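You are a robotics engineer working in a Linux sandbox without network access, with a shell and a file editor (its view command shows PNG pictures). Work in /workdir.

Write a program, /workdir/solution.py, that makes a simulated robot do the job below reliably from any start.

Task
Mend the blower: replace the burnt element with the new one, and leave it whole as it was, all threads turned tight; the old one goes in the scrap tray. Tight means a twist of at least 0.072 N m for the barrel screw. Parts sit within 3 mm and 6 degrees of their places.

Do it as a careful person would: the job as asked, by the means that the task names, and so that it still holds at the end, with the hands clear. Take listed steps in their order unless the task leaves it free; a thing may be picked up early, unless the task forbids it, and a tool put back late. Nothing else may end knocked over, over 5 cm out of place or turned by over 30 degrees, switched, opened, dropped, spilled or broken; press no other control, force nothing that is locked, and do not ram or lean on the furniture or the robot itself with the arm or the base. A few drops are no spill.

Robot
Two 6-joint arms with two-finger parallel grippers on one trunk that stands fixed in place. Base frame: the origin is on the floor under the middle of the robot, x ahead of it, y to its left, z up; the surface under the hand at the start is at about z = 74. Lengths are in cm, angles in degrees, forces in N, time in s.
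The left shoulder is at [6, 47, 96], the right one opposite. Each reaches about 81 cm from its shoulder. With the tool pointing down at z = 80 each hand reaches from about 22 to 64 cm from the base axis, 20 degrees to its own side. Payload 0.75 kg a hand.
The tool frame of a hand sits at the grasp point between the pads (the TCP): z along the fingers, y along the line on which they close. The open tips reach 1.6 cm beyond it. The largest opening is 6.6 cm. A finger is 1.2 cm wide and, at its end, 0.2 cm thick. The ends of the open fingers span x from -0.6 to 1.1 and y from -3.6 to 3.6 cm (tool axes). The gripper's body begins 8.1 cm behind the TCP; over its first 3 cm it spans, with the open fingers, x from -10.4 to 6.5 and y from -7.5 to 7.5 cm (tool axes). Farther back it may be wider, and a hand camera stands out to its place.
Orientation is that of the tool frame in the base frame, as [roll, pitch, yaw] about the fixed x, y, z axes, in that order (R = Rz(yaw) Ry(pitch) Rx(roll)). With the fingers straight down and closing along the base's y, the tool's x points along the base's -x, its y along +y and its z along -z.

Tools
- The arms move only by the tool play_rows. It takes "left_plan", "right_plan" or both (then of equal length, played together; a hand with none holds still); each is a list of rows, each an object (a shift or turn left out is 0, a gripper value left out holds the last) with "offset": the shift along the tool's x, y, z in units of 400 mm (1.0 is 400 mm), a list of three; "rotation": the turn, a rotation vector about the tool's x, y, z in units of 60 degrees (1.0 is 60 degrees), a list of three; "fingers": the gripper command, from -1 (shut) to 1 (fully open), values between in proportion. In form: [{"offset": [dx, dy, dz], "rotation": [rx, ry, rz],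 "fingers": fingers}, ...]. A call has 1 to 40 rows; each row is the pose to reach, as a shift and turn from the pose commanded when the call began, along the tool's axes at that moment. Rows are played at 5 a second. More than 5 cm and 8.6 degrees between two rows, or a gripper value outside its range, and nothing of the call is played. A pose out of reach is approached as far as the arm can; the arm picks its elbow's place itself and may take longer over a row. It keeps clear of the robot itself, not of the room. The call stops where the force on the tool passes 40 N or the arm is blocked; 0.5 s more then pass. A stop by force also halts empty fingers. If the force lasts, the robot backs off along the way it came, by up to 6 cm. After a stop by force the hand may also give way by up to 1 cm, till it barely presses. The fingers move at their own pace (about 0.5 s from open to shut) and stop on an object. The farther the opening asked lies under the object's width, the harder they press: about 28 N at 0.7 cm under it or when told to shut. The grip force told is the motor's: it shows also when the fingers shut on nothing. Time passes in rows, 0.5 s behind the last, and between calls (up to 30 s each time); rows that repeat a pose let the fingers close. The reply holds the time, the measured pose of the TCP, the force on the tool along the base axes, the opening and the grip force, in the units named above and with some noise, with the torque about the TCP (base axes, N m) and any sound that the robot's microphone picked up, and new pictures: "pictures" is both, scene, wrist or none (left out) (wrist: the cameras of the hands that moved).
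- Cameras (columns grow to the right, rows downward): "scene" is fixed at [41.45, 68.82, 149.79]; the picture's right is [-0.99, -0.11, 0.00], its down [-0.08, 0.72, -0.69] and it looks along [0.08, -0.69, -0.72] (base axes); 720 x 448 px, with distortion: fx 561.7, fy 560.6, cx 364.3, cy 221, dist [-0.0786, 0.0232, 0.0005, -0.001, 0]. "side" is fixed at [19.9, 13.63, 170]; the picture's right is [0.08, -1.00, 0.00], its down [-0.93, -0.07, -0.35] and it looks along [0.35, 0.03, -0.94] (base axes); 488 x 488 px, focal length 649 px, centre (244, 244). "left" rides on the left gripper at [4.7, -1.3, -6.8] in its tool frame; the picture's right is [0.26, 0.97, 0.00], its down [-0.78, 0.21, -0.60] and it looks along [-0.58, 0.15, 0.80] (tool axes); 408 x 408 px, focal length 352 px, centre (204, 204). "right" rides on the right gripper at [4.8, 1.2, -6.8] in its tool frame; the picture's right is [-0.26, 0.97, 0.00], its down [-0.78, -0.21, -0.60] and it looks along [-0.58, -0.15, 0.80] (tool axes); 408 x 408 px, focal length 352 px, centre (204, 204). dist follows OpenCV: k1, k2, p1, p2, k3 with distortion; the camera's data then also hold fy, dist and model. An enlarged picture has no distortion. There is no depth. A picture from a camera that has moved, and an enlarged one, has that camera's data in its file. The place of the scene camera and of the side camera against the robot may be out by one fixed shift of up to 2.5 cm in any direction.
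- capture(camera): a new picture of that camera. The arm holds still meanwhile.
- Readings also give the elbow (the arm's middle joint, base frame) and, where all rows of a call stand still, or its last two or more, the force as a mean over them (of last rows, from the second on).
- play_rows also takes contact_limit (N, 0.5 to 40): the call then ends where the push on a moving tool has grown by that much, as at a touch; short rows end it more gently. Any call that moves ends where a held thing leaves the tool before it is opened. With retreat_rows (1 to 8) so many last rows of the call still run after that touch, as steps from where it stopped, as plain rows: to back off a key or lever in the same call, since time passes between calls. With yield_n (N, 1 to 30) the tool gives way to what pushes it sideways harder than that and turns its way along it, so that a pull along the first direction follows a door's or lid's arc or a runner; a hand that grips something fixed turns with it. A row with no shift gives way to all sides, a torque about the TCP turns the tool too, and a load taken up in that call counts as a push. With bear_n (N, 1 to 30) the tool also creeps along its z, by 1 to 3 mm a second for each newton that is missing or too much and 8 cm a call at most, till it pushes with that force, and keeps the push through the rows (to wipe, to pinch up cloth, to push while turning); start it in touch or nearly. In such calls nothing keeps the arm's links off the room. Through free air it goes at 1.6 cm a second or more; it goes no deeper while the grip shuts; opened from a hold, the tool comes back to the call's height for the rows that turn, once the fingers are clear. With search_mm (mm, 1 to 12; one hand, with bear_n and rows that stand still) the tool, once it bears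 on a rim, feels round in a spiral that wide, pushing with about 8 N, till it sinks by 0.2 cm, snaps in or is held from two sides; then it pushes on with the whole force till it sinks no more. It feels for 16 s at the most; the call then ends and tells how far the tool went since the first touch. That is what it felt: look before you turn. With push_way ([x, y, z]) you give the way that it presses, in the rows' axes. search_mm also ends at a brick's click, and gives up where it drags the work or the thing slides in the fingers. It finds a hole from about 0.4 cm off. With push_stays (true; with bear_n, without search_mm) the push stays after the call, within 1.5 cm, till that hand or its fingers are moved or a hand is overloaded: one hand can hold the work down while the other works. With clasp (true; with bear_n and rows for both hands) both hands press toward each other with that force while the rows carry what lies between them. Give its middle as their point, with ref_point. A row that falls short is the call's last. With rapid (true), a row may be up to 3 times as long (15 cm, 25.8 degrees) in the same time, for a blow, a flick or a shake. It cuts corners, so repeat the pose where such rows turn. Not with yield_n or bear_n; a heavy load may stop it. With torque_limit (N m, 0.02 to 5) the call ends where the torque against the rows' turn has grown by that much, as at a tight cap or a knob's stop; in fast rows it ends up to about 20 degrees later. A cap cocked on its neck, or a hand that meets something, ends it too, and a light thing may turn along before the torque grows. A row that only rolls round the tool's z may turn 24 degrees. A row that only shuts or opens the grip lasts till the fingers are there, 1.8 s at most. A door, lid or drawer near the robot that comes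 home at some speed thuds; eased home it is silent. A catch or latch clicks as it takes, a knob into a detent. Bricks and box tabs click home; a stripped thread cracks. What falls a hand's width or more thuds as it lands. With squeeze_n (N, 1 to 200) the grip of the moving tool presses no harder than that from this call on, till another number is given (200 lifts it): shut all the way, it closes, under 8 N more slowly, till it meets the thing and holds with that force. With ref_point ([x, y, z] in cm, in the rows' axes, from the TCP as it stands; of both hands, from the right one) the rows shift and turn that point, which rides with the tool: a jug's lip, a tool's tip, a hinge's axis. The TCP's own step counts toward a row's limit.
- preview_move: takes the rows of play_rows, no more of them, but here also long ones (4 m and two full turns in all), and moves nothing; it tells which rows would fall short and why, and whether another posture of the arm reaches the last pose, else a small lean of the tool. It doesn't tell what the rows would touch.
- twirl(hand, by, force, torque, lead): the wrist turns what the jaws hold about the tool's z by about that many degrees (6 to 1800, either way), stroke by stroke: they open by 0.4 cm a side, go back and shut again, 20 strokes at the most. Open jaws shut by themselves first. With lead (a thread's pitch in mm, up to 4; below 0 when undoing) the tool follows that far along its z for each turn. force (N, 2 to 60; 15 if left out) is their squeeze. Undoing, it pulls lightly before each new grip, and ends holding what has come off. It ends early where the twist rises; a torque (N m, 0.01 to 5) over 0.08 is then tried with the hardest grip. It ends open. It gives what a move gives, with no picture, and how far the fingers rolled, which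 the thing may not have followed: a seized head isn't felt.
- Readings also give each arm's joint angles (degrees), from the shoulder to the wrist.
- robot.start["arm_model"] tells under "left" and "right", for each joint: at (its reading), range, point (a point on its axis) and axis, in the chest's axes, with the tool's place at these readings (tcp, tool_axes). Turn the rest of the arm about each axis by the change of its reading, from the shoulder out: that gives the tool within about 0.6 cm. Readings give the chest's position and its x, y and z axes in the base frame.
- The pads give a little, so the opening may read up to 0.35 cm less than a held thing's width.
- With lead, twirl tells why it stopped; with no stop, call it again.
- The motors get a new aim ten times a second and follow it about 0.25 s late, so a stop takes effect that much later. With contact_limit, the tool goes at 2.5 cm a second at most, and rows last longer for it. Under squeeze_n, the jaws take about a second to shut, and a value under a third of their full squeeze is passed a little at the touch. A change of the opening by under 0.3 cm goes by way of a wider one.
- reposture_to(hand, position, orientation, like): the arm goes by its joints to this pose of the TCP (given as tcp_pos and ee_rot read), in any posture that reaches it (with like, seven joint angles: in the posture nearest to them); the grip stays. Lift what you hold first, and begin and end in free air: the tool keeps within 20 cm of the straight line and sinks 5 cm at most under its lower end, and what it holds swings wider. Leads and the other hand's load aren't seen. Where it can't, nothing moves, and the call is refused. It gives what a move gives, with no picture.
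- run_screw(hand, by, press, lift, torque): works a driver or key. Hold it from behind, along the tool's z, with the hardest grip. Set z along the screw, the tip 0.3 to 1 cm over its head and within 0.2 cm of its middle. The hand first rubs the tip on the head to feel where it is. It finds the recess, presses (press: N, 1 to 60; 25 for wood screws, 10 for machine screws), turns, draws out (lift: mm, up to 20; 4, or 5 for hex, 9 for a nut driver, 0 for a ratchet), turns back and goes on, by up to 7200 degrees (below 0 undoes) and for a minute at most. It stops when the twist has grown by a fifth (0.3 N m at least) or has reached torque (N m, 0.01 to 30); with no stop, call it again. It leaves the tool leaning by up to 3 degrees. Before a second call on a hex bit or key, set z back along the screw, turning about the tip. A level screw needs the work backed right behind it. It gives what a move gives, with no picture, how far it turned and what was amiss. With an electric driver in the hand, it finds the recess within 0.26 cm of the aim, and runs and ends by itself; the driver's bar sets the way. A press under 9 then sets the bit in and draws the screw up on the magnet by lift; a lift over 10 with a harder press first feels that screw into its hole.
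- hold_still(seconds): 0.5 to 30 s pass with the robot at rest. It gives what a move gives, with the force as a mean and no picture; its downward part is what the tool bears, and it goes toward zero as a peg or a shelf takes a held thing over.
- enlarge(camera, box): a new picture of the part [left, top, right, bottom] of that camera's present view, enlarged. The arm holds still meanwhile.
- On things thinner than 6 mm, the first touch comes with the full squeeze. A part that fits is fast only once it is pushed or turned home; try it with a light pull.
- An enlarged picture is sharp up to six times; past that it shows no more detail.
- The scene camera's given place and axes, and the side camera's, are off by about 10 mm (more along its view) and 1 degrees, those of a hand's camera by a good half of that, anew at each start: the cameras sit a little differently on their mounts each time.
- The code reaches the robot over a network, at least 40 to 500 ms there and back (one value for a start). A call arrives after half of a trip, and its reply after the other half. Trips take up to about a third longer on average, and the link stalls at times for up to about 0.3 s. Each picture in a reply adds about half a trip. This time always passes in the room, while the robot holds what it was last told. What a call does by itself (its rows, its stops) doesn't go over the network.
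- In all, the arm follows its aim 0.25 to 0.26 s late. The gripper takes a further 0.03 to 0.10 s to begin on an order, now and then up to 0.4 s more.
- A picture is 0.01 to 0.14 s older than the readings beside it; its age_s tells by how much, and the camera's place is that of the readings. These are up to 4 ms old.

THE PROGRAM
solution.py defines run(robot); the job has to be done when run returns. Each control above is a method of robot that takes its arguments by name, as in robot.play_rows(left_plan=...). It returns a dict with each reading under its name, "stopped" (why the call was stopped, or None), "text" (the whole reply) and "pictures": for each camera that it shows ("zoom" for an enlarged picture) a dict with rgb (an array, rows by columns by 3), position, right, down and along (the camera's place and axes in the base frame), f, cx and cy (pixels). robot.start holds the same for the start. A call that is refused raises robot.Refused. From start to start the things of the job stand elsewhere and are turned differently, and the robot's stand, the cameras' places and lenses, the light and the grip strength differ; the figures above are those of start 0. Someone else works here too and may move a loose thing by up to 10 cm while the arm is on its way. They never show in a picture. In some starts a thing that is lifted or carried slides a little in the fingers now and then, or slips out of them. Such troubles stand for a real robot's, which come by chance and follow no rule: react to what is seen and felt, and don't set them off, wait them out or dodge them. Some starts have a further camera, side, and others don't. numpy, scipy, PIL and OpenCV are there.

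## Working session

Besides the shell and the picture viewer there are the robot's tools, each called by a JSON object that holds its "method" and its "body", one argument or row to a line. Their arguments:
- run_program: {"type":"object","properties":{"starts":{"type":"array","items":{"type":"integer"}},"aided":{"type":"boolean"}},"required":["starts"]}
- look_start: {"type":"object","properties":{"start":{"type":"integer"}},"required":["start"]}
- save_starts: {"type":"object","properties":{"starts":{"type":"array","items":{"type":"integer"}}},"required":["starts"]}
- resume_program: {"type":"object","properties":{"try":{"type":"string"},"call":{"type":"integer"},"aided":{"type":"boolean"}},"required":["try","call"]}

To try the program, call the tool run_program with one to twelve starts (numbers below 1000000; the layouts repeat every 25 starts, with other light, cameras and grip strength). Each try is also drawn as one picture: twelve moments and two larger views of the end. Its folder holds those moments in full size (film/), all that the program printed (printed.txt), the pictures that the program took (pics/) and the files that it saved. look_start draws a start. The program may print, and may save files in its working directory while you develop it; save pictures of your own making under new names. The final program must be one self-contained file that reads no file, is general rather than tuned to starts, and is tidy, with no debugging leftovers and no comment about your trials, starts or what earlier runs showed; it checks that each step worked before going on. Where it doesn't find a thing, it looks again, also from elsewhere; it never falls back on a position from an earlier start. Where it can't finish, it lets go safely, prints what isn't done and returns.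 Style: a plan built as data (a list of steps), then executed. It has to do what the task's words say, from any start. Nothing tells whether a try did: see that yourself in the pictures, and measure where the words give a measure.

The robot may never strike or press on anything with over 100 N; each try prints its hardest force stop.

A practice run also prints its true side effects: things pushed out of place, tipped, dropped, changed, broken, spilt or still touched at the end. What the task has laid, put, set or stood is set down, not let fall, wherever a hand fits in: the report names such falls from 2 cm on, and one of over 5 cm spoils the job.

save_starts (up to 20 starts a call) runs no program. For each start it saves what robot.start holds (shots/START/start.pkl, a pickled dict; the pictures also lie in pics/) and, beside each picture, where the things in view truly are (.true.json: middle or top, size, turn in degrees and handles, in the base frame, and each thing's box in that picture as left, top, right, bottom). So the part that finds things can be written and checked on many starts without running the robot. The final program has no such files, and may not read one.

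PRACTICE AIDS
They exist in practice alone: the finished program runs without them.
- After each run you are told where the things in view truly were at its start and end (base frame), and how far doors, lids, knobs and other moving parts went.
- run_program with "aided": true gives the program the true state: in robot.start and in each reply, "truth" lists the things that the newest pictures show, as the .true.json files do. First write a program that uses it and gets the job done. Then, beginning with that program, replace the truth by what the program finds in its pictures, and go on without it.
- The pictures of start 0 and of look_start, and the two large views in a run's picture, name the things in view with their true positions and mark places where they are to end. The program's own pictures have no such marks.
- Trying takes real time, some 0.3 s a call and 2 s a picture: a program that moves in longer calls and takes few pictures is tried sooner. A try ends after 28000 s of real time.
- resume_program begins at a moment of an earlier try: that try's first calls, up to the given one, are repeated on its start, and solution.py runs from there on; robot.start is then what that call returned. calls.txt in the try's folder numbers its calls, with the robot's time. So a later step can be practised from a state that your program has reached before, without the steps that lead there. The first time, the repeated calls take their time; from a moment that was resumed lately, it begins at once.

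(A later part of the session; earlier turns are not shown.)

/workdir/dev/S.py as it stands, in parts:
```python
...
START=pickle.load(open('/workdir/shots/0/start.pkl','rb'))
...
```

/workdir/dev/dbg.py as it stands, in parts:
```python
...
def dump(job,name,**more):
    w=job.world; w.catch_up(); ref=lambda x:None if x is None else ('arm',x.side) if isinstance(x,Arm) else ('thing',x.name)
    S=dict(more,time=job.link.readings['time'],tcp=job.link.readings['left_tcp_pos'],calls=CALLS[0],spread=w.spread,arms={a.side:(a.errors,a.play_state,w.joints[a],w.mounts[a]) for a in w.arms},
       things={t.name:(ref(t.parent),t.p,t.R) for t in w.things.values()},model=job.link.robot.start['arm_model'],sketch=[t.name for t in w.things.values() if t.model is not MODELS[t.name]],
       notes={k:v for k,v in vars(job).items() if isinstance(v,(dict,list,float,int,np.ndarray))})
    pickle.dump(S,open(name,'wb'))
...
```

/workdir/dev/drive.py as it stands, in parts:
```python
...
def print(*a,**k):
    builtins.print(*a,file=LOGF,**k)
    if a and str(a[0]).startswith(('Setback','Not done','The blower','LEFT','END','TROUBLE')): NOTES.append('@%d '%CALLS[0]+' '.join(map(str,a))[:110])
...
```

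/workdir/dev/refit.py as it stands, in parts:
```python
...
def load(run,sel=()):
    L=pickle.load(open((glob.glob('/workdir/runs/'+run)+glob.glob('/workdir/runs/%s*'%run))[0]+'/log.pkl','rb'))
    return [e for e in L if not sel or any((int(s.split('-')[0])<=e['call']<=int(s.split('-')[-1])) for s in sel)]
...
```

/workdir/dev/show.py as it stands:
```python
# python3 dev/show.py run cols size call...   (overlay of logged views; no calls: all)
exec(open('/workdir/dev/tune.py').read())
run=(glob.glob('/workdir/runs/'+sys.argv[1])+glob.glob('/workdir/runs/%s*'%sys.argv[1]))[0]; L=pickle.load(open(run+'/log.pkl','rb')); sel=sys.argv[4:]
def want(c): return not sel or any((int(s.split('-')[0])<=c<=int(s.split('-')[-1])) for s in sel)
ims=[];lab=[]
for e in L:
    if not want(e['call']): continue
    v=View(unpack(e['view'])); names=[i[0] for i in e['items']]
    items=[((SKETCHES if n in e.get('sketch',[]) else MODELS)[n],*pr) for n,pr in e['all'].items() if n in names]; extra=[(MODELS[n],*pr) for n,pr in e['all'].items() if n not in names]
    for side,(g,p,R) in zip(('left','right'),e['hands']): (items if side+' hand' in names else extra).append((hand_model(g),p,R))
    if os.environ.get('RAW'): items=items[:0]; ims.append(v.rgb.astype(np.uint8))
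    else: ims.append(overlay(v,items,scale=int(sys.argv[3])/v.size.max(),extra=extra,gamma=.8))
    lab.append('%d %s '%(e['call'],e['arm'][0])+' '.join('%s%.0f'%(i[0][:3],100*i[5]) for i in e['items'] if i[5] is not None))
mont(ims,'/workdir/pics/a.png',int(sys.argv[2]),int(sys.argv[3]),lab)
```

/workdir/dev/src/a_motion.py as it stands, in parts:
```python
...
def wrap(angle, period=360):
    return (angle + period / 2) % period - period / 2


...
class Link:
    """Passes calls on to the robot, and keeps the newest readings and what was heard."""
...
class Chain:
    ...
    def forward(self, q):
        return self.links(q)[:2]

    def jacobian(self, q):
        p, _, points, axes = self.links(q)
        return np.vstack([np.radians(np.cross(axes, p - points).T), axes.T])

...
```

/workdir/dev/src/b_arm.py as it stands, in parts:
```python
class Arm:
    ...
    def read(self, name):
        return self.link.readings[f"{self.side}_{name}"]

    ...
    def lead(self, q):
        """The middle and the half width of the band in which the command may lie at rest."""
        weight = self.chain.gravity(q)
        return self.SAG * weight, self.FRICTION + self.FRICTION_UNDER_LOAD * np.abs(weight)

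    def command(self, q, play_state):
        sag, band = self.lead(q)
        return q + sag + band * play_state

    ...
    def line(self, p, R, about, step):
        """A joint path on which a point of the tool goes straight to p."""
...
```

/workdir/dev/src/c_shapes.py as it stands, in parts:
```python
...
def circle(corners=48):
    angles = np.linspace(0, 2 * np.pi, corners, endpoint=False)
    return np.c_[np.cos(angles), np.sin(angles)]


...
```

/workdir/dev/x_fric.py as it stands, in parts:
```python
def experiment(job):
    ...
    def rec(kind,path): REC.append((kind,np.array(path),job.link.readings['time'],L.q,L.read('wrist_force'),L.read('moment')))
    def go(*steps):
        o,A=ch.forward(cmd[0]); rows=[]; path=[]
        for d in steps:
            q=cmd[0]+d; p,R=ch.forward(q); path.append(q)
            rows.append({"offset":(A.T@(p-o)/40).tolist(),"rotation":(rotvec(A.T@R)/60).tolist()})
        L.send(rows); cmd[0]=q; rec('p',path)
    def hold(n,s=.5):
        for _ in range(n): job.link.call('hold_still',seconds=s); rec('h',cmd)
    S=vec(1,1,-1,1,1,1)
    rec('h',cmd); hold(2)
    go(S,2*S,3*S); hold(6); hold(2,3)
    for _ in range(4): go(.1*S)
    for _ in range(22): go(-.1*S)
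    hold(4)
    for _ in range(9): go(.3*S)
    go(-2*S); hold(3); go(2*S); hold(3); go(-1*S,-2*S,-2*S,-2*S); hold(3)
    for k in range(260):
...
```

View /workdir/pics/a.png

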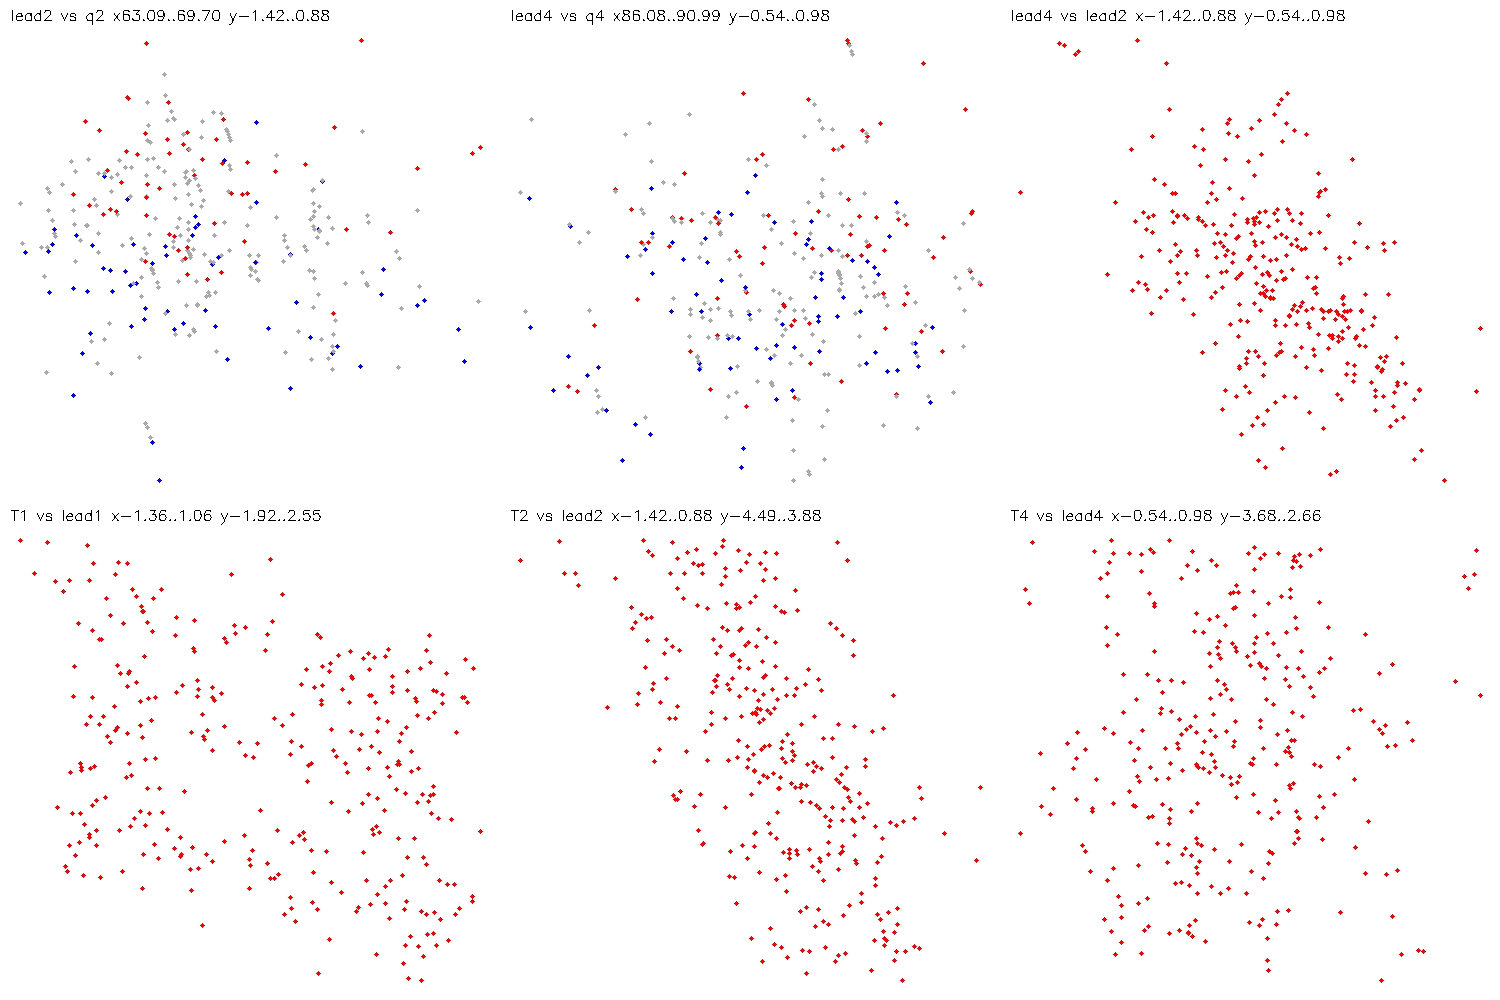

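```bash
cd /workdir; cat > dev/t_fric4.py <<'E'
exec(open('/workdir/dev/S.py').read())
R=pickle.load(open('/workdir/runs/070_start0/fric.pkl','rb'))
class RB: start=START
A=Arm(Link(RB),'left'); ch=A.chain
C=np.array([r[1][-1] for r in R]); Q=np.array([r[3] for r in R]); SAG=np.array([A.lead(q)[0] for q in Q])
J=ch.jacobian(Q.mean(0)); J[:3]*=180/np.pi/100   # m/rad
def aims(w,lam,tp,tr,sub):
    W=np.diag([1,1,1,w,w,w]); Jw=W@J; G=Jw.T@np.linalg.inv(Jw@Jw.T+lam*np.eye(6))@W
    a=C[0].copy(); last=C[0]; out=[]
    for k,path,*_ in R:
        if k=='p':
            for c in path:
                for s in range(1,sub+1):
                    t=last+(c-last)*s/sub
                    for it in range(60):
                        e=J@(t-a)
                        if np.radians(np.sqrt(e[:3]@e[:3]))<tp and np.sqrt(e[3:]@e[3:])<tr: break
                        a=a+G@e
                last=c
        out.append(a)
    return np.array(out)
def resid(Aim):
    x=(Aim-SAG)[1:]-Q[:-1]; y=np.diff(Q,axis=0); res=[]
    for j in range(6):
        c,b=np.meshgrid(np.arange(-.4,.4,.02),np.arange(0,1.1,.02)); d=x[:,j]-c.reshape(-1,1)
        e=np.sqrt(np.mean((np.sign(d)*np.maximum(abs(d)-b.reshape(-1,1),0)-y[:,j])**2,axis=1)); k=e.argmin(); res.append((e[k],c.flat[k],b.flat[k]))
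    return np.array(res).T
if __name__=='__main__':
    print('plain',resid(C)); out=[]
    for w,lam,tp,tr,sub in itertools.product((1,.3,.1,.05),(1e-4,1e-3,2.5e-3,1e-2),(1e-4,5e-4,1e-3,2e-3),(.2,.4,.57,.8),(1,2)):
        r=resid(aims(w,lam,tp,tr,sub)); out.append((r[0].sum(),w,lam,tp,tr,sub,r[0]))
    for o in sorted(out,key=lambda o:o[0])[:12]: print(o)
E
time python3 dev/t_fric4.py
```

```text
plain [[ 0.07  0.11  0.2   0.1   0.2   0.13]
 [ 0.18 -0.1  -0.16 -0.08  0.16 -0.06]
 [ 0.14  0.88  0.46  0.14  0.28  0.14]]
(np.float64(0.8010916995617633), 0.05, 0.0001, 0.001, 0.8, 2, array([0.07, 0.1 , 0.2 , 0.1 , 0.2 , 0.12]))
(np.float64(0.8013087778426818), 0.05, 0.0001, 0.001, 0.4, 2, array([0.07, 0.1 , 0.2 , 0.1 , 0.2 , 0.12]))
(np.float64(0.80276100150783), 0.05, 0.0001, 0.001, 0.57, 2, array([0.07, 0.1 , 0.2 , 0.1 , 0.2 , 0.13]))
(np.float64(0.8044026794810747), 0.05, 0.0001, 0.002, 0.2, 2, array([0.07, 0.1 , 0.2 , 0.1 , 0.2 , 0.13]))
(np.float64(0.8047163525612682), 0.05, 0.0001, 0.002, 0.4, 2, array([0.07, 0.11, 0.2 , 0.1 , 0.2 , 0.13]))
(np.float64(0.8059878199864327), 0.3, 0.001, 0.001, 0.8, 2, array([0.07, 0.11, 0.2 , 0.1 , 0.2 , 0.13]))
(np.float64(0.8060264228998238), 0.3, 0.0025, 0.002, 0.2, 2, array([0.07, 0.11, 0.2 , 0.1 , 0.2 , 0.13]))
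(np.float64(0.8060796571112212), 0.3, 0.001, 0.001, 0.4, 2, array([0.07, 0.11, 0.2 , 0.1 , 0.2 , 0.13]))
(np.float64(0.8064806583387784), 0.05, 0.0001, 0.0005, 0.4, 2, array([0.07, 0.1 , 0.2 , 0.1 , 0.2 , 0.13]))
(np.float64(0.8069840222465209), 0.05, 0.0001, 0.0005, 0.2, 2, array([0.07, 0.1 , 0.2 , 0.1 , 0.2 , 0.13]))
(np.float64(0.8070674541362197), 0.05, 0.0001, 0.0001, 0.2, 2, array([0.07, 0.1 , 0.2 , 0.1 , 0.2 , 0.13]))
(np.float64(0.8070674541362197), 0.05, 0.0001, 0.0001, 0.4, 2, array([0.07, 0.1 , 0.2 , 0.1 , 0.2 , 0.13]))
real	0m44.723s
user	0m31.422s
sys	0m11.991s
```

```bash
cd /workdir; cat > dev/t_fric5.py <<'E'
__name__='x'; exec(open('/workdir/dev/t_fric4.py').read())
# residual of the plain dead-zone model for joints that moved, shown in tool terms
r=resid(C); x=(C-SAG)[1:]-Q[:-1]-r[1]; pred=np.sign(x)*np.maximum(abs(x)-r[2],0); E=np.diff(Q,axis=0)-pred
print(np.corrcoef(E.T)); u,s,v=np.linalg.svd(E,full_matrices=False); print(s/np.sqrt(len(E)));print(v)
Jc=ch.jacobian(Q.mean(0)); print('tool terms',np.std(E@Jc.T,axis=0)); print('mode 0 in tool terms',Jc@v[0],'mode1',Jc@v[1])
dC=np.diff(C,axis=0); dCt=dC@Jc.T
for j in (2,4):
    M=np.c_[dC,x,pred,np.ones(len(x))]; w=np.linalg.lstsq(M,E[:,j],rcond=None)[0]; print(j,w,np.std(E[:,j]-M@w))
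big=np.argsort(-abs(E@v[0]))[:14]
for i in big: print(i+1,R[i+1][0],len(R[i+1][1]),'dC',dC[i],'dCtool',dCt[i],'E',E[i])
E
python3 dev/t_fric5.py
```

```text
[[ 1.   -0.12  0.08 -0.45 -0.05  0.36]
 [-0.12  1.   -0.58  0.18  0.48 -0.2 ]
 [ 0.08 -0.58  1.   -0.1  -0.63  0.15]
 [-0.45  0.18 -0.1   1.    0.04 -0.37]
 [-0.05  0.48 -0.63  0.04  1.   -0.17]
 [ 0.36 -0.2   0.15 -0.37 -0.17  1.  ]]
[0.27 0.14 0.13 0.09 0.08 0.06]
[[-0.03  0.26 -0.69  0.05  0.67 -0.12]
 [-0.29  0.1   0.06  0.5  -0.17 -0.79]
 [ 0.   -0.14  0.66 -0.05  0.72 -0.15]
 [-0.24  0.29  0.16  0.71  0.08  0.57]
 [-0.16 -0.9  -0.25  0.29  0.09  0.09]
 [-0.91  0.04  0.01 -0.4  -0.    0.09]]
tool terms [0.06 0.06 0.09 0.14 0.17 0.12]
mode 0 in tool terms [ 0.04 -0.02  0.14  0.1   0.22 -0.11] mode1 [ 0.08  0.03 -0.11 -0.44  0.3  -0.46]
2 [ 0.07  0.07  0.22  0.08 -0.09 -0.11 -0.02  0.02  0.16  0.16  0.08  0.1  -0.   -0.09 -0.5  -0.33  0.1   0.02 -0.01] 0.17281362831354088
4 [ 0.07 -0.08 -0.2  -0.08  0.13 -0.    0.01 -0.02  0.1  -0.13  0.31 -0.09 -0.13  0.12  0.07  0.25 -0.58  0.11  0.  ] 0.17699112958981608
68 p 2 dC [-0.06 -1.79 -0.65  0.19  0.06  0.11] dCtool [ 0.12 -0.12  1.84 -1.6  -1.75  0.17] E [ 0.01  0.38 -0.95  0.23  0.3   0.01]
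266 p 1 dC [-0.12  0.46  2.36 -1.03  0.49 -2.31] dCtool [-0.55  1.01 -1.6   2.71  1.96 -2.27] E [-0.19  0.45 -0.58  0.06  0.46 -0.16]
55 p 1 dC [ 2.  2. -2.  2.  2.  2.] dCtool [-1.38 -1.95 -0.61 -0.23  2.82  0.03] E [ 0.05 -0.25  0.6  -0.03 -0.53  0.02]
56 h 1 dC [0. 0. 0. 0. 0. 0.] dCtool [0. 0. 0. 0. 0. 0.] E [ 0.01 -0.22  0.58 -0.03 -0.52  0.  ]
44 p 1 dC [ 0.3  0.3 -0.3  0.3  0.3  0.3] dCtool [-0.21 -0.29 -0.09 -0.03  0.42  0.  ] E [ 0.07 -0.01 -0.48 -0.05  0.7  -0.08]
298 p 1 dC [-0.05 -0.21  0.11 -0.03 -0.13  0.75] dCtool [ 0.03  0.04  0.12 -0.07 -0.19  0.8 ] E [ 0.02 -0.07  0.58  0.1  -0.5   0.21]
57 h 1 dC [0. 0. 0. 0. 0. 0.] dCtool [0. 0. 0. 0. 0. 0.] E [ 0.01 -0.2   0.52 -0.03 -0.49  0.  ]
58 h 1 dC [0. 0. 0. 0. 0. 0.] dCtool [0. 0. 0. 0. 0. 0.] E [ 0.   -0.19  0.51 -0.03 -0.5   0.  ]
278 p 1 dC [ 0.27  0.09 -1.49 -0.61 -0.09 -0.19] dCtool [ 0.46 -0.38  0.68 -0.46 -1.56 -0.49] E [-0.02 -0.21  0.8   0.02 -0.17  0.09]
156 p 2 dC [ 0.49 -0.25  1.92 -1.12  1.54 -0.89] dCtool [-1.02  0.77 -0.76  2.8   1.83 -1.51] E [ 0.09 -0.07  0.85 -0.11 -0.17 -0.05]
110 p 1 dC [ 0.01 -0.84  0.08 -0.1   0.1  -1.1 ] dCtool [-0.06  0.08  0.66 -0.39 -0.58 -1.12] E [ 0.   -0.47  0.5   0.03 -0.4  -0.15]
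202 p 1 dC [ 1.64  0.34  2.3  -0.64 -1.97  0.38] dCtool [-0.87 -0.79 -1.49  0.94  0.13 -1.22] E [ 0.23 -0.08  0.47 -0.02 -0.45  0.17]
178 p 1 dC [ 0.35  0.24 -1.01 -1.95 -2.54  1.34] dCtool [ 1.24 -0.47  0.25 -0.41 -3.8   0.98] E [-0.05  0.3  -0.43  0.09  0.38 -0.18]
95 p 2 dC [ 0.12 -0.2  -0.63 -0.18  0.13  0.25] dCtool [ 0.12 -0.15  0.49 -0.27 -0.66  0.11] E [ 0.02  0.03 -0.38 -0.11  0.54 -0.06]
```

```bash
cd /workdir; python3 - <<'E'
s=open('dev/x_fric.py').read()
i=s.index("    S=vec(1,1,-1")
s=s[:i]+'''    rec('h',cmd); home=cmd[0]; roll=vec(0,0,0,0,0,1)
    for v in range(4):
        for k in range(70):
            d=rng.standard_normal(6)*rng.choice([.4,.8])*vec(.6,1.6,1,1,1,0)+.15*(home-cmd[0])*(1-roll)
            if v==0: go(d+2*roll,d)
            if v==1: go(d+2*roll*(-1)**k)
            if v==2: go(d+7*roll,d)
            if v==3: go(d,d+3*roll,d)
    pickle.dump(REC,open('fric.pkl','wb'))
'''
open('dev/x_fric2.py','w').write(s)
E
echo '{"verb":1,"exp0":"x_fric2.py"}' > dev/cfg.json
```

```text
(no output)
```

{"method": "run_program", "body": {
  "starts": [0]
}}

```text
start 0: the program crashed; ended at 165 s after 180 calls; force stops 0; side effects: none; picture: runs/073_start0/film.png
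truly, at the start (base frame, cm): steel barrel middle [45.5, 24.0, 88.1], turned -90.0 degrees; heat guard middle [45.5, 24.0, 87.3], turned -90.0 degrees; new element middle [54.9, 2.4, 76.1], turned -71.0 degrees; nozzle middle [45.5, 24.0, 93.5], turned -90.0 degrees; scrap tray top [51.0, -6.0, 75.3], turned -90.0 degrees; cross screwdriver middle [34.0, 0.0, 76.4], turned 90.0 degrees; hand blower middle [49.2, 24.0, 79.8], turned -90.0 degrees; blower kit board middle [44.0, 24.0, 74.9], turned -90.0 degrees; scrap tray middle [51.0, -6.0, 76.3], turned -90.0 degrees
truly, at the end (base frame, cm): steel barrel middle [45.5, 24.0, 88.1], turned -90.0 degrees; heat guard middle [45.5, 24.0, 87.3], turned -90.0 degrees; new element middle [54.9, 2.4, 76.1], turned -71.0 degrees; nozzle middle [45.5, 24.0, 93.5], turned -90.0 degrees; scrap tray top [51.0, -6.0, 75.3], turned -90.0 degrees; hand blower middle [49.2, 24.0, 79.8], turned -90.0 degrees; blower kit board middle [44.0, 24.0, 74.9], turned -90.0 degrees; cross screwdriver middle [34.0, 0.0, 76.4], turned 90.0 degrees; scrap tray middle [51.0, -6.0, 76.3], turned -90.0 degrees; blower leaflet middle [80.6, 15.7, 87.3], turned -108.0 degrees
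@179 END call 179 real 120 wall 17:24:44 cpu 1 cwd /workdir/runs/073_start0 MB 95 {'play_rows': [179.0, 119.0, 165.
Traceback (most recent call last):
  File "/workdir/dev/src/a_motion.py", line 113, in call
    reply = getattr(self.robot, name)(**arguments)
Refused: row 1 steps farther than a row can; nothing moved

The above exception was the direct cause of the following exception:

Traceback (most recent call last):
  File "<string>", line 29, in run
  File "<string>", line 21, in experiment
  File "<string>", line 12, in go
  File "/workdir/dev/src/b_arm.py", line 95, in send
    stop = self.link.call("play_rows", **{f"{self.side}_plan": rows}, **options)["stopped"]
           ~~~~~~~~~~~~~~^^^^^^^^^^^^^^^^^^^^^^^^^^^^^^^^^^^^^^^^^^^^^^^^^^^^^^^
  File "<string>", line 6, in call
  File "/workdir/dev/src/a_motion.py", line 115, in call
    raise Trouble(f"a call was refused: {refusal}") from refusal
<run_path>.Trouble: a call was refused: row 1 steps farther than a row can; nothing moved
```

```bash
cd /workdir; cat > dev/t_fric6.py <<'E'
exec(open('/workdir/dev/S.py').read())
R=pickle.load(open(glob.glob('/workdir/runs/%s*/fric.pkl'%sys.argv[1])[0],'rb')); n=int(sys.argv[2])
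class RB: start=START
A=Arm(Link(RB),'left'); ch=A.chain
C=np.array([r[1][-1] for r in R]); Q=np.array([r[3] for r in R]); SAG=np.array([A.lead(q)[0] for q in Q])
X_=(C-SAG)[1:]-Q[:-1]; Y_=np.diff(Q,axis=0); im=np.full((1000,1500,3),255,np.uint8)
for v in range(len(X_)//n):
    x,y=X_[v*n:v*n+n],Y_[v*n:v*n+n]; res=[]
    for j in range(6):
        c,b=np.meshgrid(np.arange(-.5,.5,.01),np.arange(0,1.1,.01)); d=x[:,j]-c.reshape(-1,1)
        e=np.sqrt(np.mean((np.sign(d)*np.maximum(abs(d)-b.reshape(-1,1),0)-y[:,j])**2,axis=1)); k=e.argmin(); res.append((e[k],c.flat[k],b.flat[k]))
        ox,oy=(j%3)*500+250,(j//3)*500+250; sc=110
        cv2.line(im,(ox-240,oy),(ox+240,oy),(200,)*3); cv2.line(im,(ox,oy-240),(ox,oy+240),(200,)*3); cv2.line(im,(ox-240,oy+240),(ox+240,oy-240),(220,)*3)
        for a,b in zip(x[:,j],y[:,j]): cv2.circle(im,(int(ox+a*sc),int(oy-b*sc)),2,[(0,0,255),(0,160,0),(255,0,0),(0,0,0)][v],-1)
    print(v,*np.array(res).T)
cv2.imwrite('/workdir/pics/a.png',im)
E
python3 dev/t_fric6.py 073 70
```

```text
Traceback (most recent call last):
  File "/workdir/dev/t_fric6.py", line 2, in <module>
    R=pickle.load(open(glob.glob('/workdir/runs/%s*/fric.pkl'%sys.argv[1])[0],'rb')); n=int(sys.argv[2])
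                       ~~~~~~~~~~~~~~~~~~~~~~~~~~~~~~~~~~~~~~~~~~~~~~~~~~~^^^
IndexError: list index out of range
```

```bash
cd /workdir; sed -i 's/go(d+7\*roll,d)/go(d\/2+5*roll,d)/; s/range(70)/range(55)/' dev/x_fric2.py; sed -i "s/^    pickle.dump(REC,open('fric.pkl','wb'))/        pickle.dump(REC,open('fric.pkl','wb'))/" dev/x_fric2.py; tail -12 dev/x_fric2.py
```

```text
        L.send(rows); cmd[0]=q; rec('p',path)
    def hold(n,s=.5):
        for _ in range(n): job.link.call('hold_still',seconds=s); rec('h',cmd)
    rec('h',cmd); home=cmd[0]; roll=vec(0,0,0,0,0,1)
    for v in range(4):
        for k in range(55):
            d=rng.standard_normal(6)*rng.choice([.4,.8])*vec(.6,1.6,1,1,1,0)+.15*(home-cmd[0])*(1-roll)
            if v==0: go(d+2*roll,d)
            if v==1: go(d+2*roll*(-1)**k)
            if v==2: go(d/2+5*roll,d)
            if v==3: go(d,d+3*roll,d)
        pickle.dump(REC,open('fric.pkl','wb'))
```

{"method": "run_program", "body": {
  "starts": [0],
  "aided": true
}}

```text
start 0: the program ran to its end; ended at 221 s after 222 calls; force stops 0; side effects: none; picture: runs/074_start0/film.png
truly, at the start (base frame, cm): steel barrel middle [45.5, 24.0, 88.1], turned -90.0 degrees; heat guard middle [45.5, 24.0, 87.3], turned -90.0 degrees; new element middle [54.9, 2.4, 76.1], turned -71.0 degrees; nozzle middle [45.5, 24.0, 93.5], turned -90.0 degrees; scrap tray top [51.0, -6.0, 75.3], turned -90.0 degrees; cross screwdriver middle [34.0, 0.0, 76.4], turned 90.0 degrees; hand blower middle [49.2, 24.0, 79.8], turned -90.0 degrees; blower kit board middle [44.0, 24.0, 74.9], turned -90.0 degrees; scrap tray middle [51.0, -6.0, 76.3], turned -90.0 degrees
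truly, at the end (base frame, cm): steel barrel middle [45.5, 24.0, 88.1], turned -90.0 degrees; heat guard middle [45.5, 24.0, 87.3], turned -90.0 degrees; new element middle [54.9, 2.4, 76.1], turned -71.0 degrees; nozzle middle [45.5, 24.0, 93.5], turned -90.0 degrees; scrap tray top [51.0, -6.0, 75.3], turned -90.0 degrees; hand blower middle [49.2, 24.0, 79.8], turned -90.0 degrees; blower kit board middle [44.0, 24.0, 74.9], turned -90.0 degrees; cross screwdriver middle [34.0, 0.0, 76.4], turned 90.0 degrees; scrap tray middle [51.0, -6.0, 76.3], turned -90.0 degrees; blower leaflet middle [80.6, 15.7, 87.3], turned -108.0 degrees
@222 END call 222 real 159 wall 17:28:17 cpu 2 cwd /workdir/runs/074_start0 MB 95 {'play_rows': [222.0, 158.0, 221.
```

```bash
cd /workdir; python3 dev/t_fric6.py 074 55
```

```text
0 [0.05 0.09 0.13 0.11 0.14 0.14] [ 0.15 -0.14 -0.25 -0.08  0.16 -0.26] [0.14 0.77 0.24 0.06 0.07 0.01]
1 [0.08 0.08 0.19 0.13 0.17 0.15] [ 0.1  -0.08 -0.26 -0.05  0.18 -0.13] [0.17 0.83 0.36 0.14 0.15 0.19]
2 [0.05 0.12 0.21 0.09 0.17 0.13] [ 0.09 -0.19 -0.12 -0.08  0.15 -0.32] [0.15 0.85 0.42 0.07 0.15 0.01]
3 [0.05 0.1  0.16 0.09 0.13 0.15] [ 0.09 -0.16 -0.15 -0.03  0.24 -0.21] [0.1  0.7  0.27 0.02 0.06 0.03]
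```

View /workdir/pics/a.png

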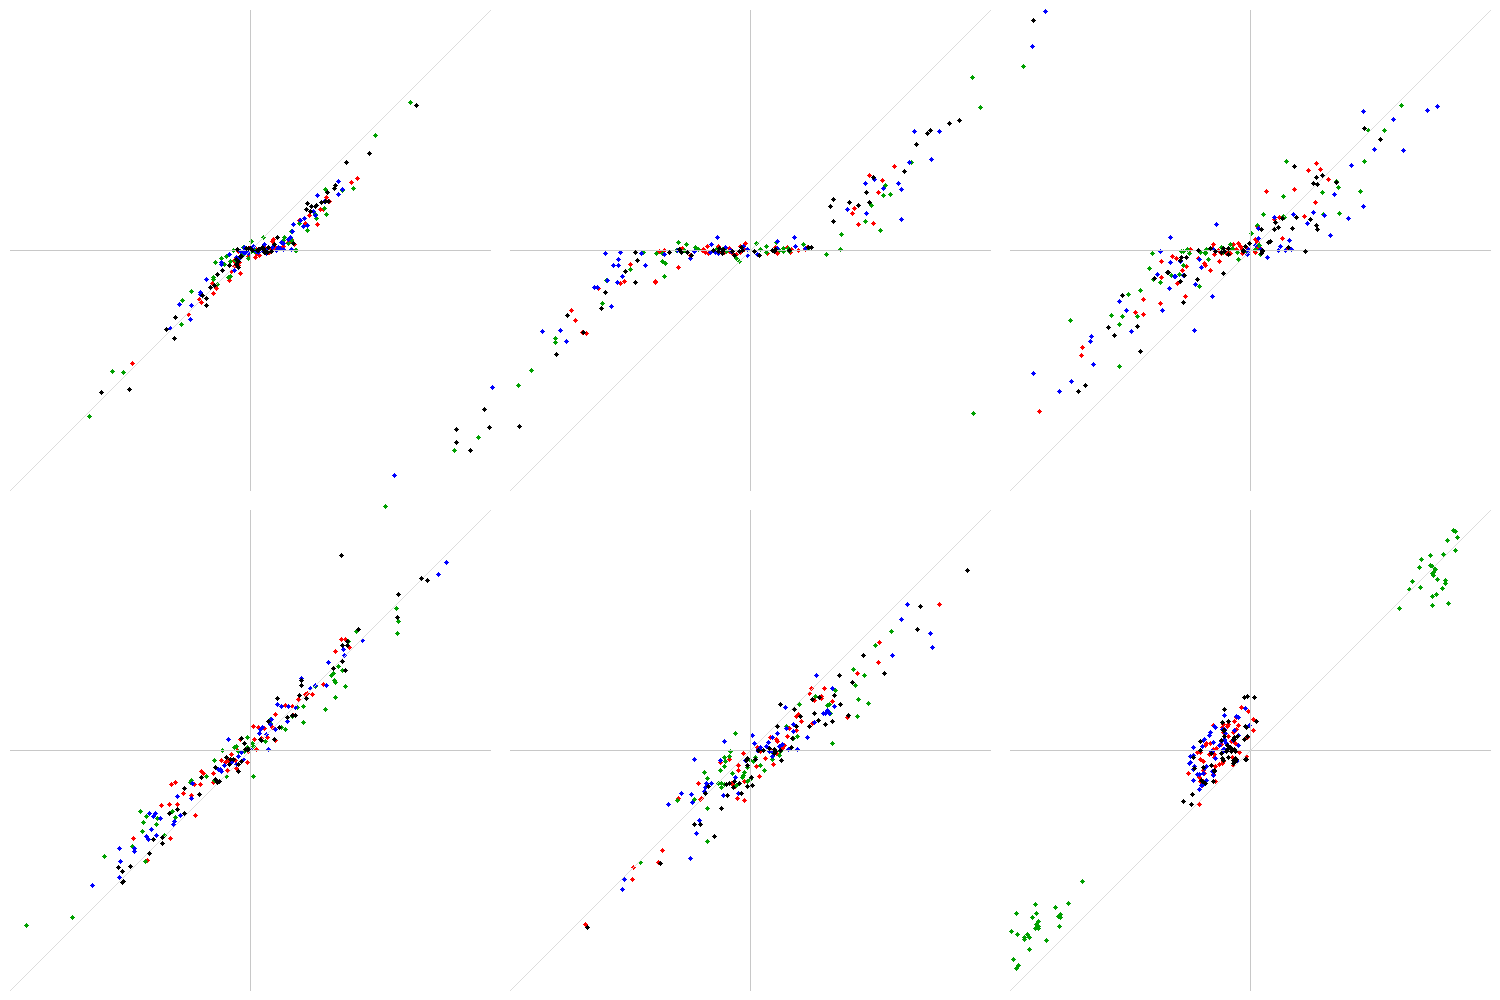

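```bash
cd /workdir; cat > dev/t_fric7.py <<'E'
exec(open('/workdir/dev/S.py').read())
class RB: start=START
A=Arm(Link(RB),'left'); ch=A.chain; im=np.full((1000,1500,3),255,np.uint8)
for row,run in enumerate(('070','074')):
    R=pickle.load(open(glob.glob('/workdir/runs/%s*/fric.pkl'%run)[0],'rb'))
    C=np.array([r[1][-1] for r in R]); Q=np.array([r[3] for r in R]); SAG=np.array([A.lead(q)[0] for q in Q])
    c=vec(.13,-.13,-.2,-.06,.17,-.1); b=vec(.14,.8,.35,.08,.15,.08)
    x=(C-SAG)[1:]-Q[:-1]-c; y=np.diff(Q,axis=0); E=y-np.sign(x)*np.maximum(abs(x)-b,0)
    Jc=ch.jacobian(Q.mean(0)); Et=E@Jc.T
    eul=np.array([Rotation.from_matrix(ch.forward(q)[1]).as_euler('xyz',degrees=True) for q in C[1:]]); eul=wrap(eul-eul[0])
    print(run,Rotation.from_matrix(ch.forward(C[0])[1]).as_euler('xyz',degrees=True))
    for name,V in (('euler',eul),('joints',C[1:]-C[0]),('pos',np.array([ch.forward(q)[0] for q in C[1:]]))):
      for k in range(V.shape[1]):
        P=np.arange(.08,1.5,.002); ph=np.exp(2j*np.pi*V[:,k]/P[:,None]); Z_=(E-E.mean(0))/E.std(0); s=np.abs(ph@Z_)/len(V); i,j=np.unravel_index(s.argmax(),s.shape)
        print('  ',name,k,'period %.3f joint %d corr %.2f'%(P[i],j,s.max()))
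E
python3 dev/t_fric7.py
```

```text
070 [179.99   1.62 143.77]
   euler 0 period 0.098 joint 4 corr 0.15
   euler 1 period 0.102 joint 4 corr 0.17
   euler 2 period 0.252 joint 2 corr 0.21
   joints 0 period 0.310 joint 4 corr 0.18
   joints 1 period 0.102 joint 4 corr 0.16
   joints 2 period 0.094 joint 1 corr 0.17
   joints 3 period 0.368 joint 4 corr 0.18
   joints 4 period 0.444 joint 0 corr 0.17
   joints 5 period 0.120 joint 1 corr 0.17
   pos 0 period 0.098 joint 4 corr 0.15
   pos 1 period 1.498 joint 1 corr 0.19
   pos 2 period 1.496 joint 1 corr 0.18
074 [179.99   1.62 143.77]
   euler 0 period 0.152 joint 0 corr 0.16
   euler 1 period 1.046 joint 3 corr 0.18
   euler 2 period 0.138 joint 1 corr 0.17
   joints 0 period 0.364 joint 1 corr 0.15
   joints 1 period 0.328 joint 1 corr 0.18
   joints 2 period 0.208 joint 2 corr 0.18
   joints 3 period 0.188 joint 3 corr 0.17
   joints 4 period 0.670 joint 3 corr 0.16
   joints 5 period 0.160 joint 0 corr 0.14
   pos 0 period 0.312 joint 4 corr 0.21
   pos 1 period 0.110 joint 4 corr 0.18
   pos 2 period 0.424 joint 5 corr 0.15
```

```bash
cd /workdir; cat > dev/t_fric8.py <<'E'
exec(open('/workdir/dev/S.py').read())
class RB: start=START
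A=Arm(Link(RB),'left')
# chains of consecutive single nudges from full runs: commanded change, motion
D=[]
for run in sorted(glob.glob('/workdir/runs/069*')):
    P=[p for p in pickle.load(open(run+'/plays.pkl','rb')) if p[1]=='left']; ch=[]; lastc=-9
    for c,side,q0,s0,goal,n,free,boost,q1,s1 in P:
        if n>1 or not free or c-lastc>1:
            if len(ch)>2: D.append((run[-2:],ch))
            ch=[]
            if n>1 or not free: lastc=-9; continue
        st=np.clip(s0,-1.3,1.3); d=goal-q0; way=np.sign(d); mv=np.abs(d)>.03
        st=np.where(mv&(st*way<1),st+boost*(way-st),st)
        ch.append((A.command(goal,st)-A.command(q0,s0),q0,q1,A.lead(q0)[1],A.lead(q0)[1]*s0)); lastc=c
print(len(D),sum(len(c) for _,c in D))
def err(D,scale,g):
    E=[]
    for _,ch in D:
        lead=ch[0][4]*scale
        for k,(dc,q0,q1,band,_) in enumerate(ch):
            b=band*scale; x=lead+dc; pred=np.sign(x)*np.maximum(abs(x)-b,0); y=q1-q0
            if k: E.append(y-pred)
            lead=x-y; moved=abs(y)>.08
            lead=np.where(moved,lead+g*(b*np.sign(y)-lead),lead+g*(np.clip(lead,-b,b)-lead))
    return np.sqrt(np.mean(np.square(E),axis=0))
np.set_printoptions(precision=3)
for g in (0,.2,.4,.7,1):
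    for s in (.3,.5,.7,.85,1,1.15): print(g,s,err(D,s,g))
for r in sorted({r for r,_ in D}):
    S=np.arange(.2,1.5,.05); e=np.array([err([d for d in D if d[0]==r],s,.5) for s in S]); print(r,S[e.argmin(0)],e.min(0))
E
python3 dev/t_fric8.py
```

```text
802 4095
0 0.3 [0.161 0.873 0.605 0.175 0.405 0.247]
0 0.5 [0.133 0.651 0.547 0.154 0.378 0.23 ]
0 0.7 [0.112 0.45  0.509 0.142 0.36  0.218]
0 0.85 [0.102 0.333 0.496 0.139 0.354 0.212]
0 1 [0.097 0.276 0.492 0.141 0.352 0.208]
0 1.15 [0.097 0.276 0.495 0.145 0.354 0.206]
0.2 0.3 [0.13  0.679 0.471 0.148 0.332 0.182]
0.2 0.5 [0.108 0.501 0.432 0.132 0.315 0.17 ]
0.2 0.7 [0.09  0.343 0.413 0.125 0.307 0.162]
0.2 0.85 [0.082 0.258 0.412 0.125 0.306 0.158]
0.2 1 [0.079 0.224 0.419 0.129 0.31  0.156]
0.2 1.15 [0.079 0.232 0.431 0.136 0.317 0.155]
0.4 0.3 [0.117 0.604 0.425 0.14  0.314 0.155]
0.4 0.5 [0.097 0.449 0.399 0.127 0.304 0.147]
0.4 0.7 [0.082 0.32  0.393 0.123 0.302 0.143]
0.4 0.85 [0.074 0.255 0.402 0.125 0.306 0.141]
0.4 1 [0.072 0.231 0.419 0.132 0.314 0.141]
0.4 1.15 [0.073 0.236 0.439 0.141 0.325 0.142]
0.7 0.3 [0.108 0.571 0.417 0.141 0.325 0.141]
0.7 0.5 [0.09  0.438 0.406 0.131 0.321 0.138]
0.7 0.7 [0.077 0.329 0.414 0.13  0.326 0.137]
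0.7 0.85 [0.072 0.278 0.432 0.136 0.334 0.139]
0.7 1 [0.072 0.261 0.455 0.146 0.346 0.142]
0.7 1.15 [0.075 0.266 0.475 0.158 0.361 0.147]
1 0.3 [0.105 0.579 0.443 0.146 0.355 0.14 ]
1 0.5 [0.088 0.45  0.438 0.138 0.356 0.14 ]
1 0.7 [0.077 0.352 0.455 0.143 0.366 0.144]
1 0.85 [0.075 0.318 0.476 0.153 0.377 0.148]
1 1 [0.077 0.314 0.493 0.166 0.39  0.154]
1 1.15 [0.081 0.321 0.502 0.179 0.402 0.161]
51 [0.95 1.   0.6  0.7  0.6  1.1 ] [0.077 0.187 0.369 0.115 0.296 0.114]
52 [0.9  1.   0.7  0.65 0.5  0.8 ] [0.059 0.144 0.253 0.126 0.248 0.143]
53 [1.1  1.05 0.75 0.65 0.65 1.05] [0.067 0.111 0.199 0.138 0.217 0.123]
54 [1.2  1.   0.8  0.6  0.6  0.65] [0.083 0.136 0.223 0.126 0.216 0.147]
58 [1.25 1.45 0.35 0.7  0.5  1.  ] [0.061 0.323 0.468 0.107 0.351 0.133]
63 [0.9  1.2  0.35 0.65 0.55 0.75] [0.078 0.392 0.62  0.131 0.422 0.139]
67 [1.1  0.9  0.5  0.7  0.45 0.75] [0.059 0.248 0.484 0.12  0.364 0.132]
70 [0.8  1.   0.7  0.7  0.65 0.8 ] [0.075 0.136 0.234 0.128 0.24  0.153]
71 [1.05 1.05 0.85 0.6  0.8  0.35] [0.072 0.115 0.185 0.12  0.222 0.156]
```

```bash
cd /workdir; grep -h -B7 -A6 "guard is not where" runs/069_start51/log.txt | cut -c1-220; echo; grep -h -B12 -A8 "does not show in the jaws" runs/069_start70/log.txt | cut -c1-220 | head -40; echo; grep -h "Setback" runs/069*/log.txt | cut -c1-110 | sort | uniq -c | sort -rn; for s in 51 58 63 67 71; do grep -o "bar[0-9]* \[" runs/069_start$s/log.txt | tr -d 'bar [' | sort -n | head -5 | tr '\n' ' '; echo; done
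```

```text
STEP 20 put_back driver call 1382 t 1559.1 real 1775
  > 1382 hand_over driver
   shut 1408 right driver gap [2.56] h 10.76 off [ 0.   -0.07  0.38] axis [-1.  0.  0.]
   = 1427 blower err[-0.34 -0.29  0.23] tilt 0.2/0 yaw -0/-90.0; driver err[-0.51 -0.35 -0.11] tilt 86.4/0 yaw -91/90.0
STEP 21 put_on guard call 1427 t 1614.3 real 1820
  > 1427 pick_standing guard
   at put_on:140 > fetch:318 > pick_standing:108 > grip_from_above:103 > close_in:52 > <lambda>:108 > check_on:181 > lose:167 call 1433
Setback in 'put on guard': the guard is not where it was
STEP - recover call 1433 t 1621.4 real 1826
  > 1437 check_blower
STEP 21 put_on guard call 1439 t 1631.7 real 1832
  > 1439 locate guard
  > 1439 check_blower
  > 1442 seek guard

   shut 563 left burnt element gap [2.17] h 3.83 off [ 0.01 -0.01 -0.  ] axis [ 0.  0. -1.]
      ~ call 564 ['heard: pop']
   gauge 568 burnt element [-0.04  0.04  0.89] [ 1.11  1.3  -0.25] fit blo99 boa100 bur90 F [1.1, -1.8, -6.2]
  > 570 hand_over burnt element
   shut 583 right burnt element gap [2.08] h 0.72 off [0.   0.01 0.43] axis [-1.   -0.01  0.01]
  > 602 seek burnt element
   = 606 blower err[-0.03 -0.29  0.61] tilt 0.5/0 yaw -1/-90.0; burnt element err[-0.35 -0.41  0.39] tilt 89.7/90 yaw 89/0.0
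STEP 15 put_on new element call 606 t 772.6 real 880
  > 606 pick_lying new element
  > 606 find_pins new element
   shut 630 right new element gap [2.17] h 0.61 off [-0.14 -0.04  1.23] axis [0.99 0.02 0.12]
   at put_on:140 > fetch:318 > pick_lying:152 > regard:82 call 632
Setback in 'put on new element': the new element does not show in the jaws
STEP - recover call 632 t 809.5 real 932
  > 635 check_blower
STEP 15 put_on new element call 637 t 835.0 real 953
  > 637 lay_handily new element
  > 649 pick_lying new element
  > 649 find_pins new element
   shut 668 right new element gap [2.14] h 0.77 off [-0.    0.06  0.45] axis [-1. -0. -0.]
  > 670 hand_over new element

      5 Setback in 'put on new element': the right arm stopped in row 1 (right hand): the force on the tool passed its
      5 Setback in 'put on new element': the new element does not go on
      5 Setback in 'put on guard': the guard is not where it was
      4 Setback in 'put on nozzle': the nozzle does not go home
      4 Setback in 'put on guard': the blower is not to be seen
      3 Setback in 'undo 1': there is no free way for the right hand
      2 Setback in 'tighten 1': screw 2 does not come to its end
      1 Setback in 'undo 0': there is no free way for the right hand
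      1 Setback in 'tighten 1': there is no free way for the right hand
      1 Setback in 'tighten 1': there is no free way for the left hand
      1 Setback in 'tighten 1': the left arm stopped in row 3 (left hand): the force on the tool passed its limit at 4
      1 Setback in 'tighten 0': there is no free way for the right hand
      1 Setback in 'put on new element': the new element does not show in the jaws
      1 Setback in 'put on guard': the guard does not show on its seat
85 88 88 89 90 
84 84 86 87 90 
76 76 77 78 78 
85 94 95 95 96 
53 59 70 76 78 
```

```bash
cd /workdir; python3 dev/show.py 069_start51 4 400 1420-1450; cp pics/a.png pics/b.png; python3 dev/show.py 069_start70 4 400 610-650
```

```text
(no output)
```

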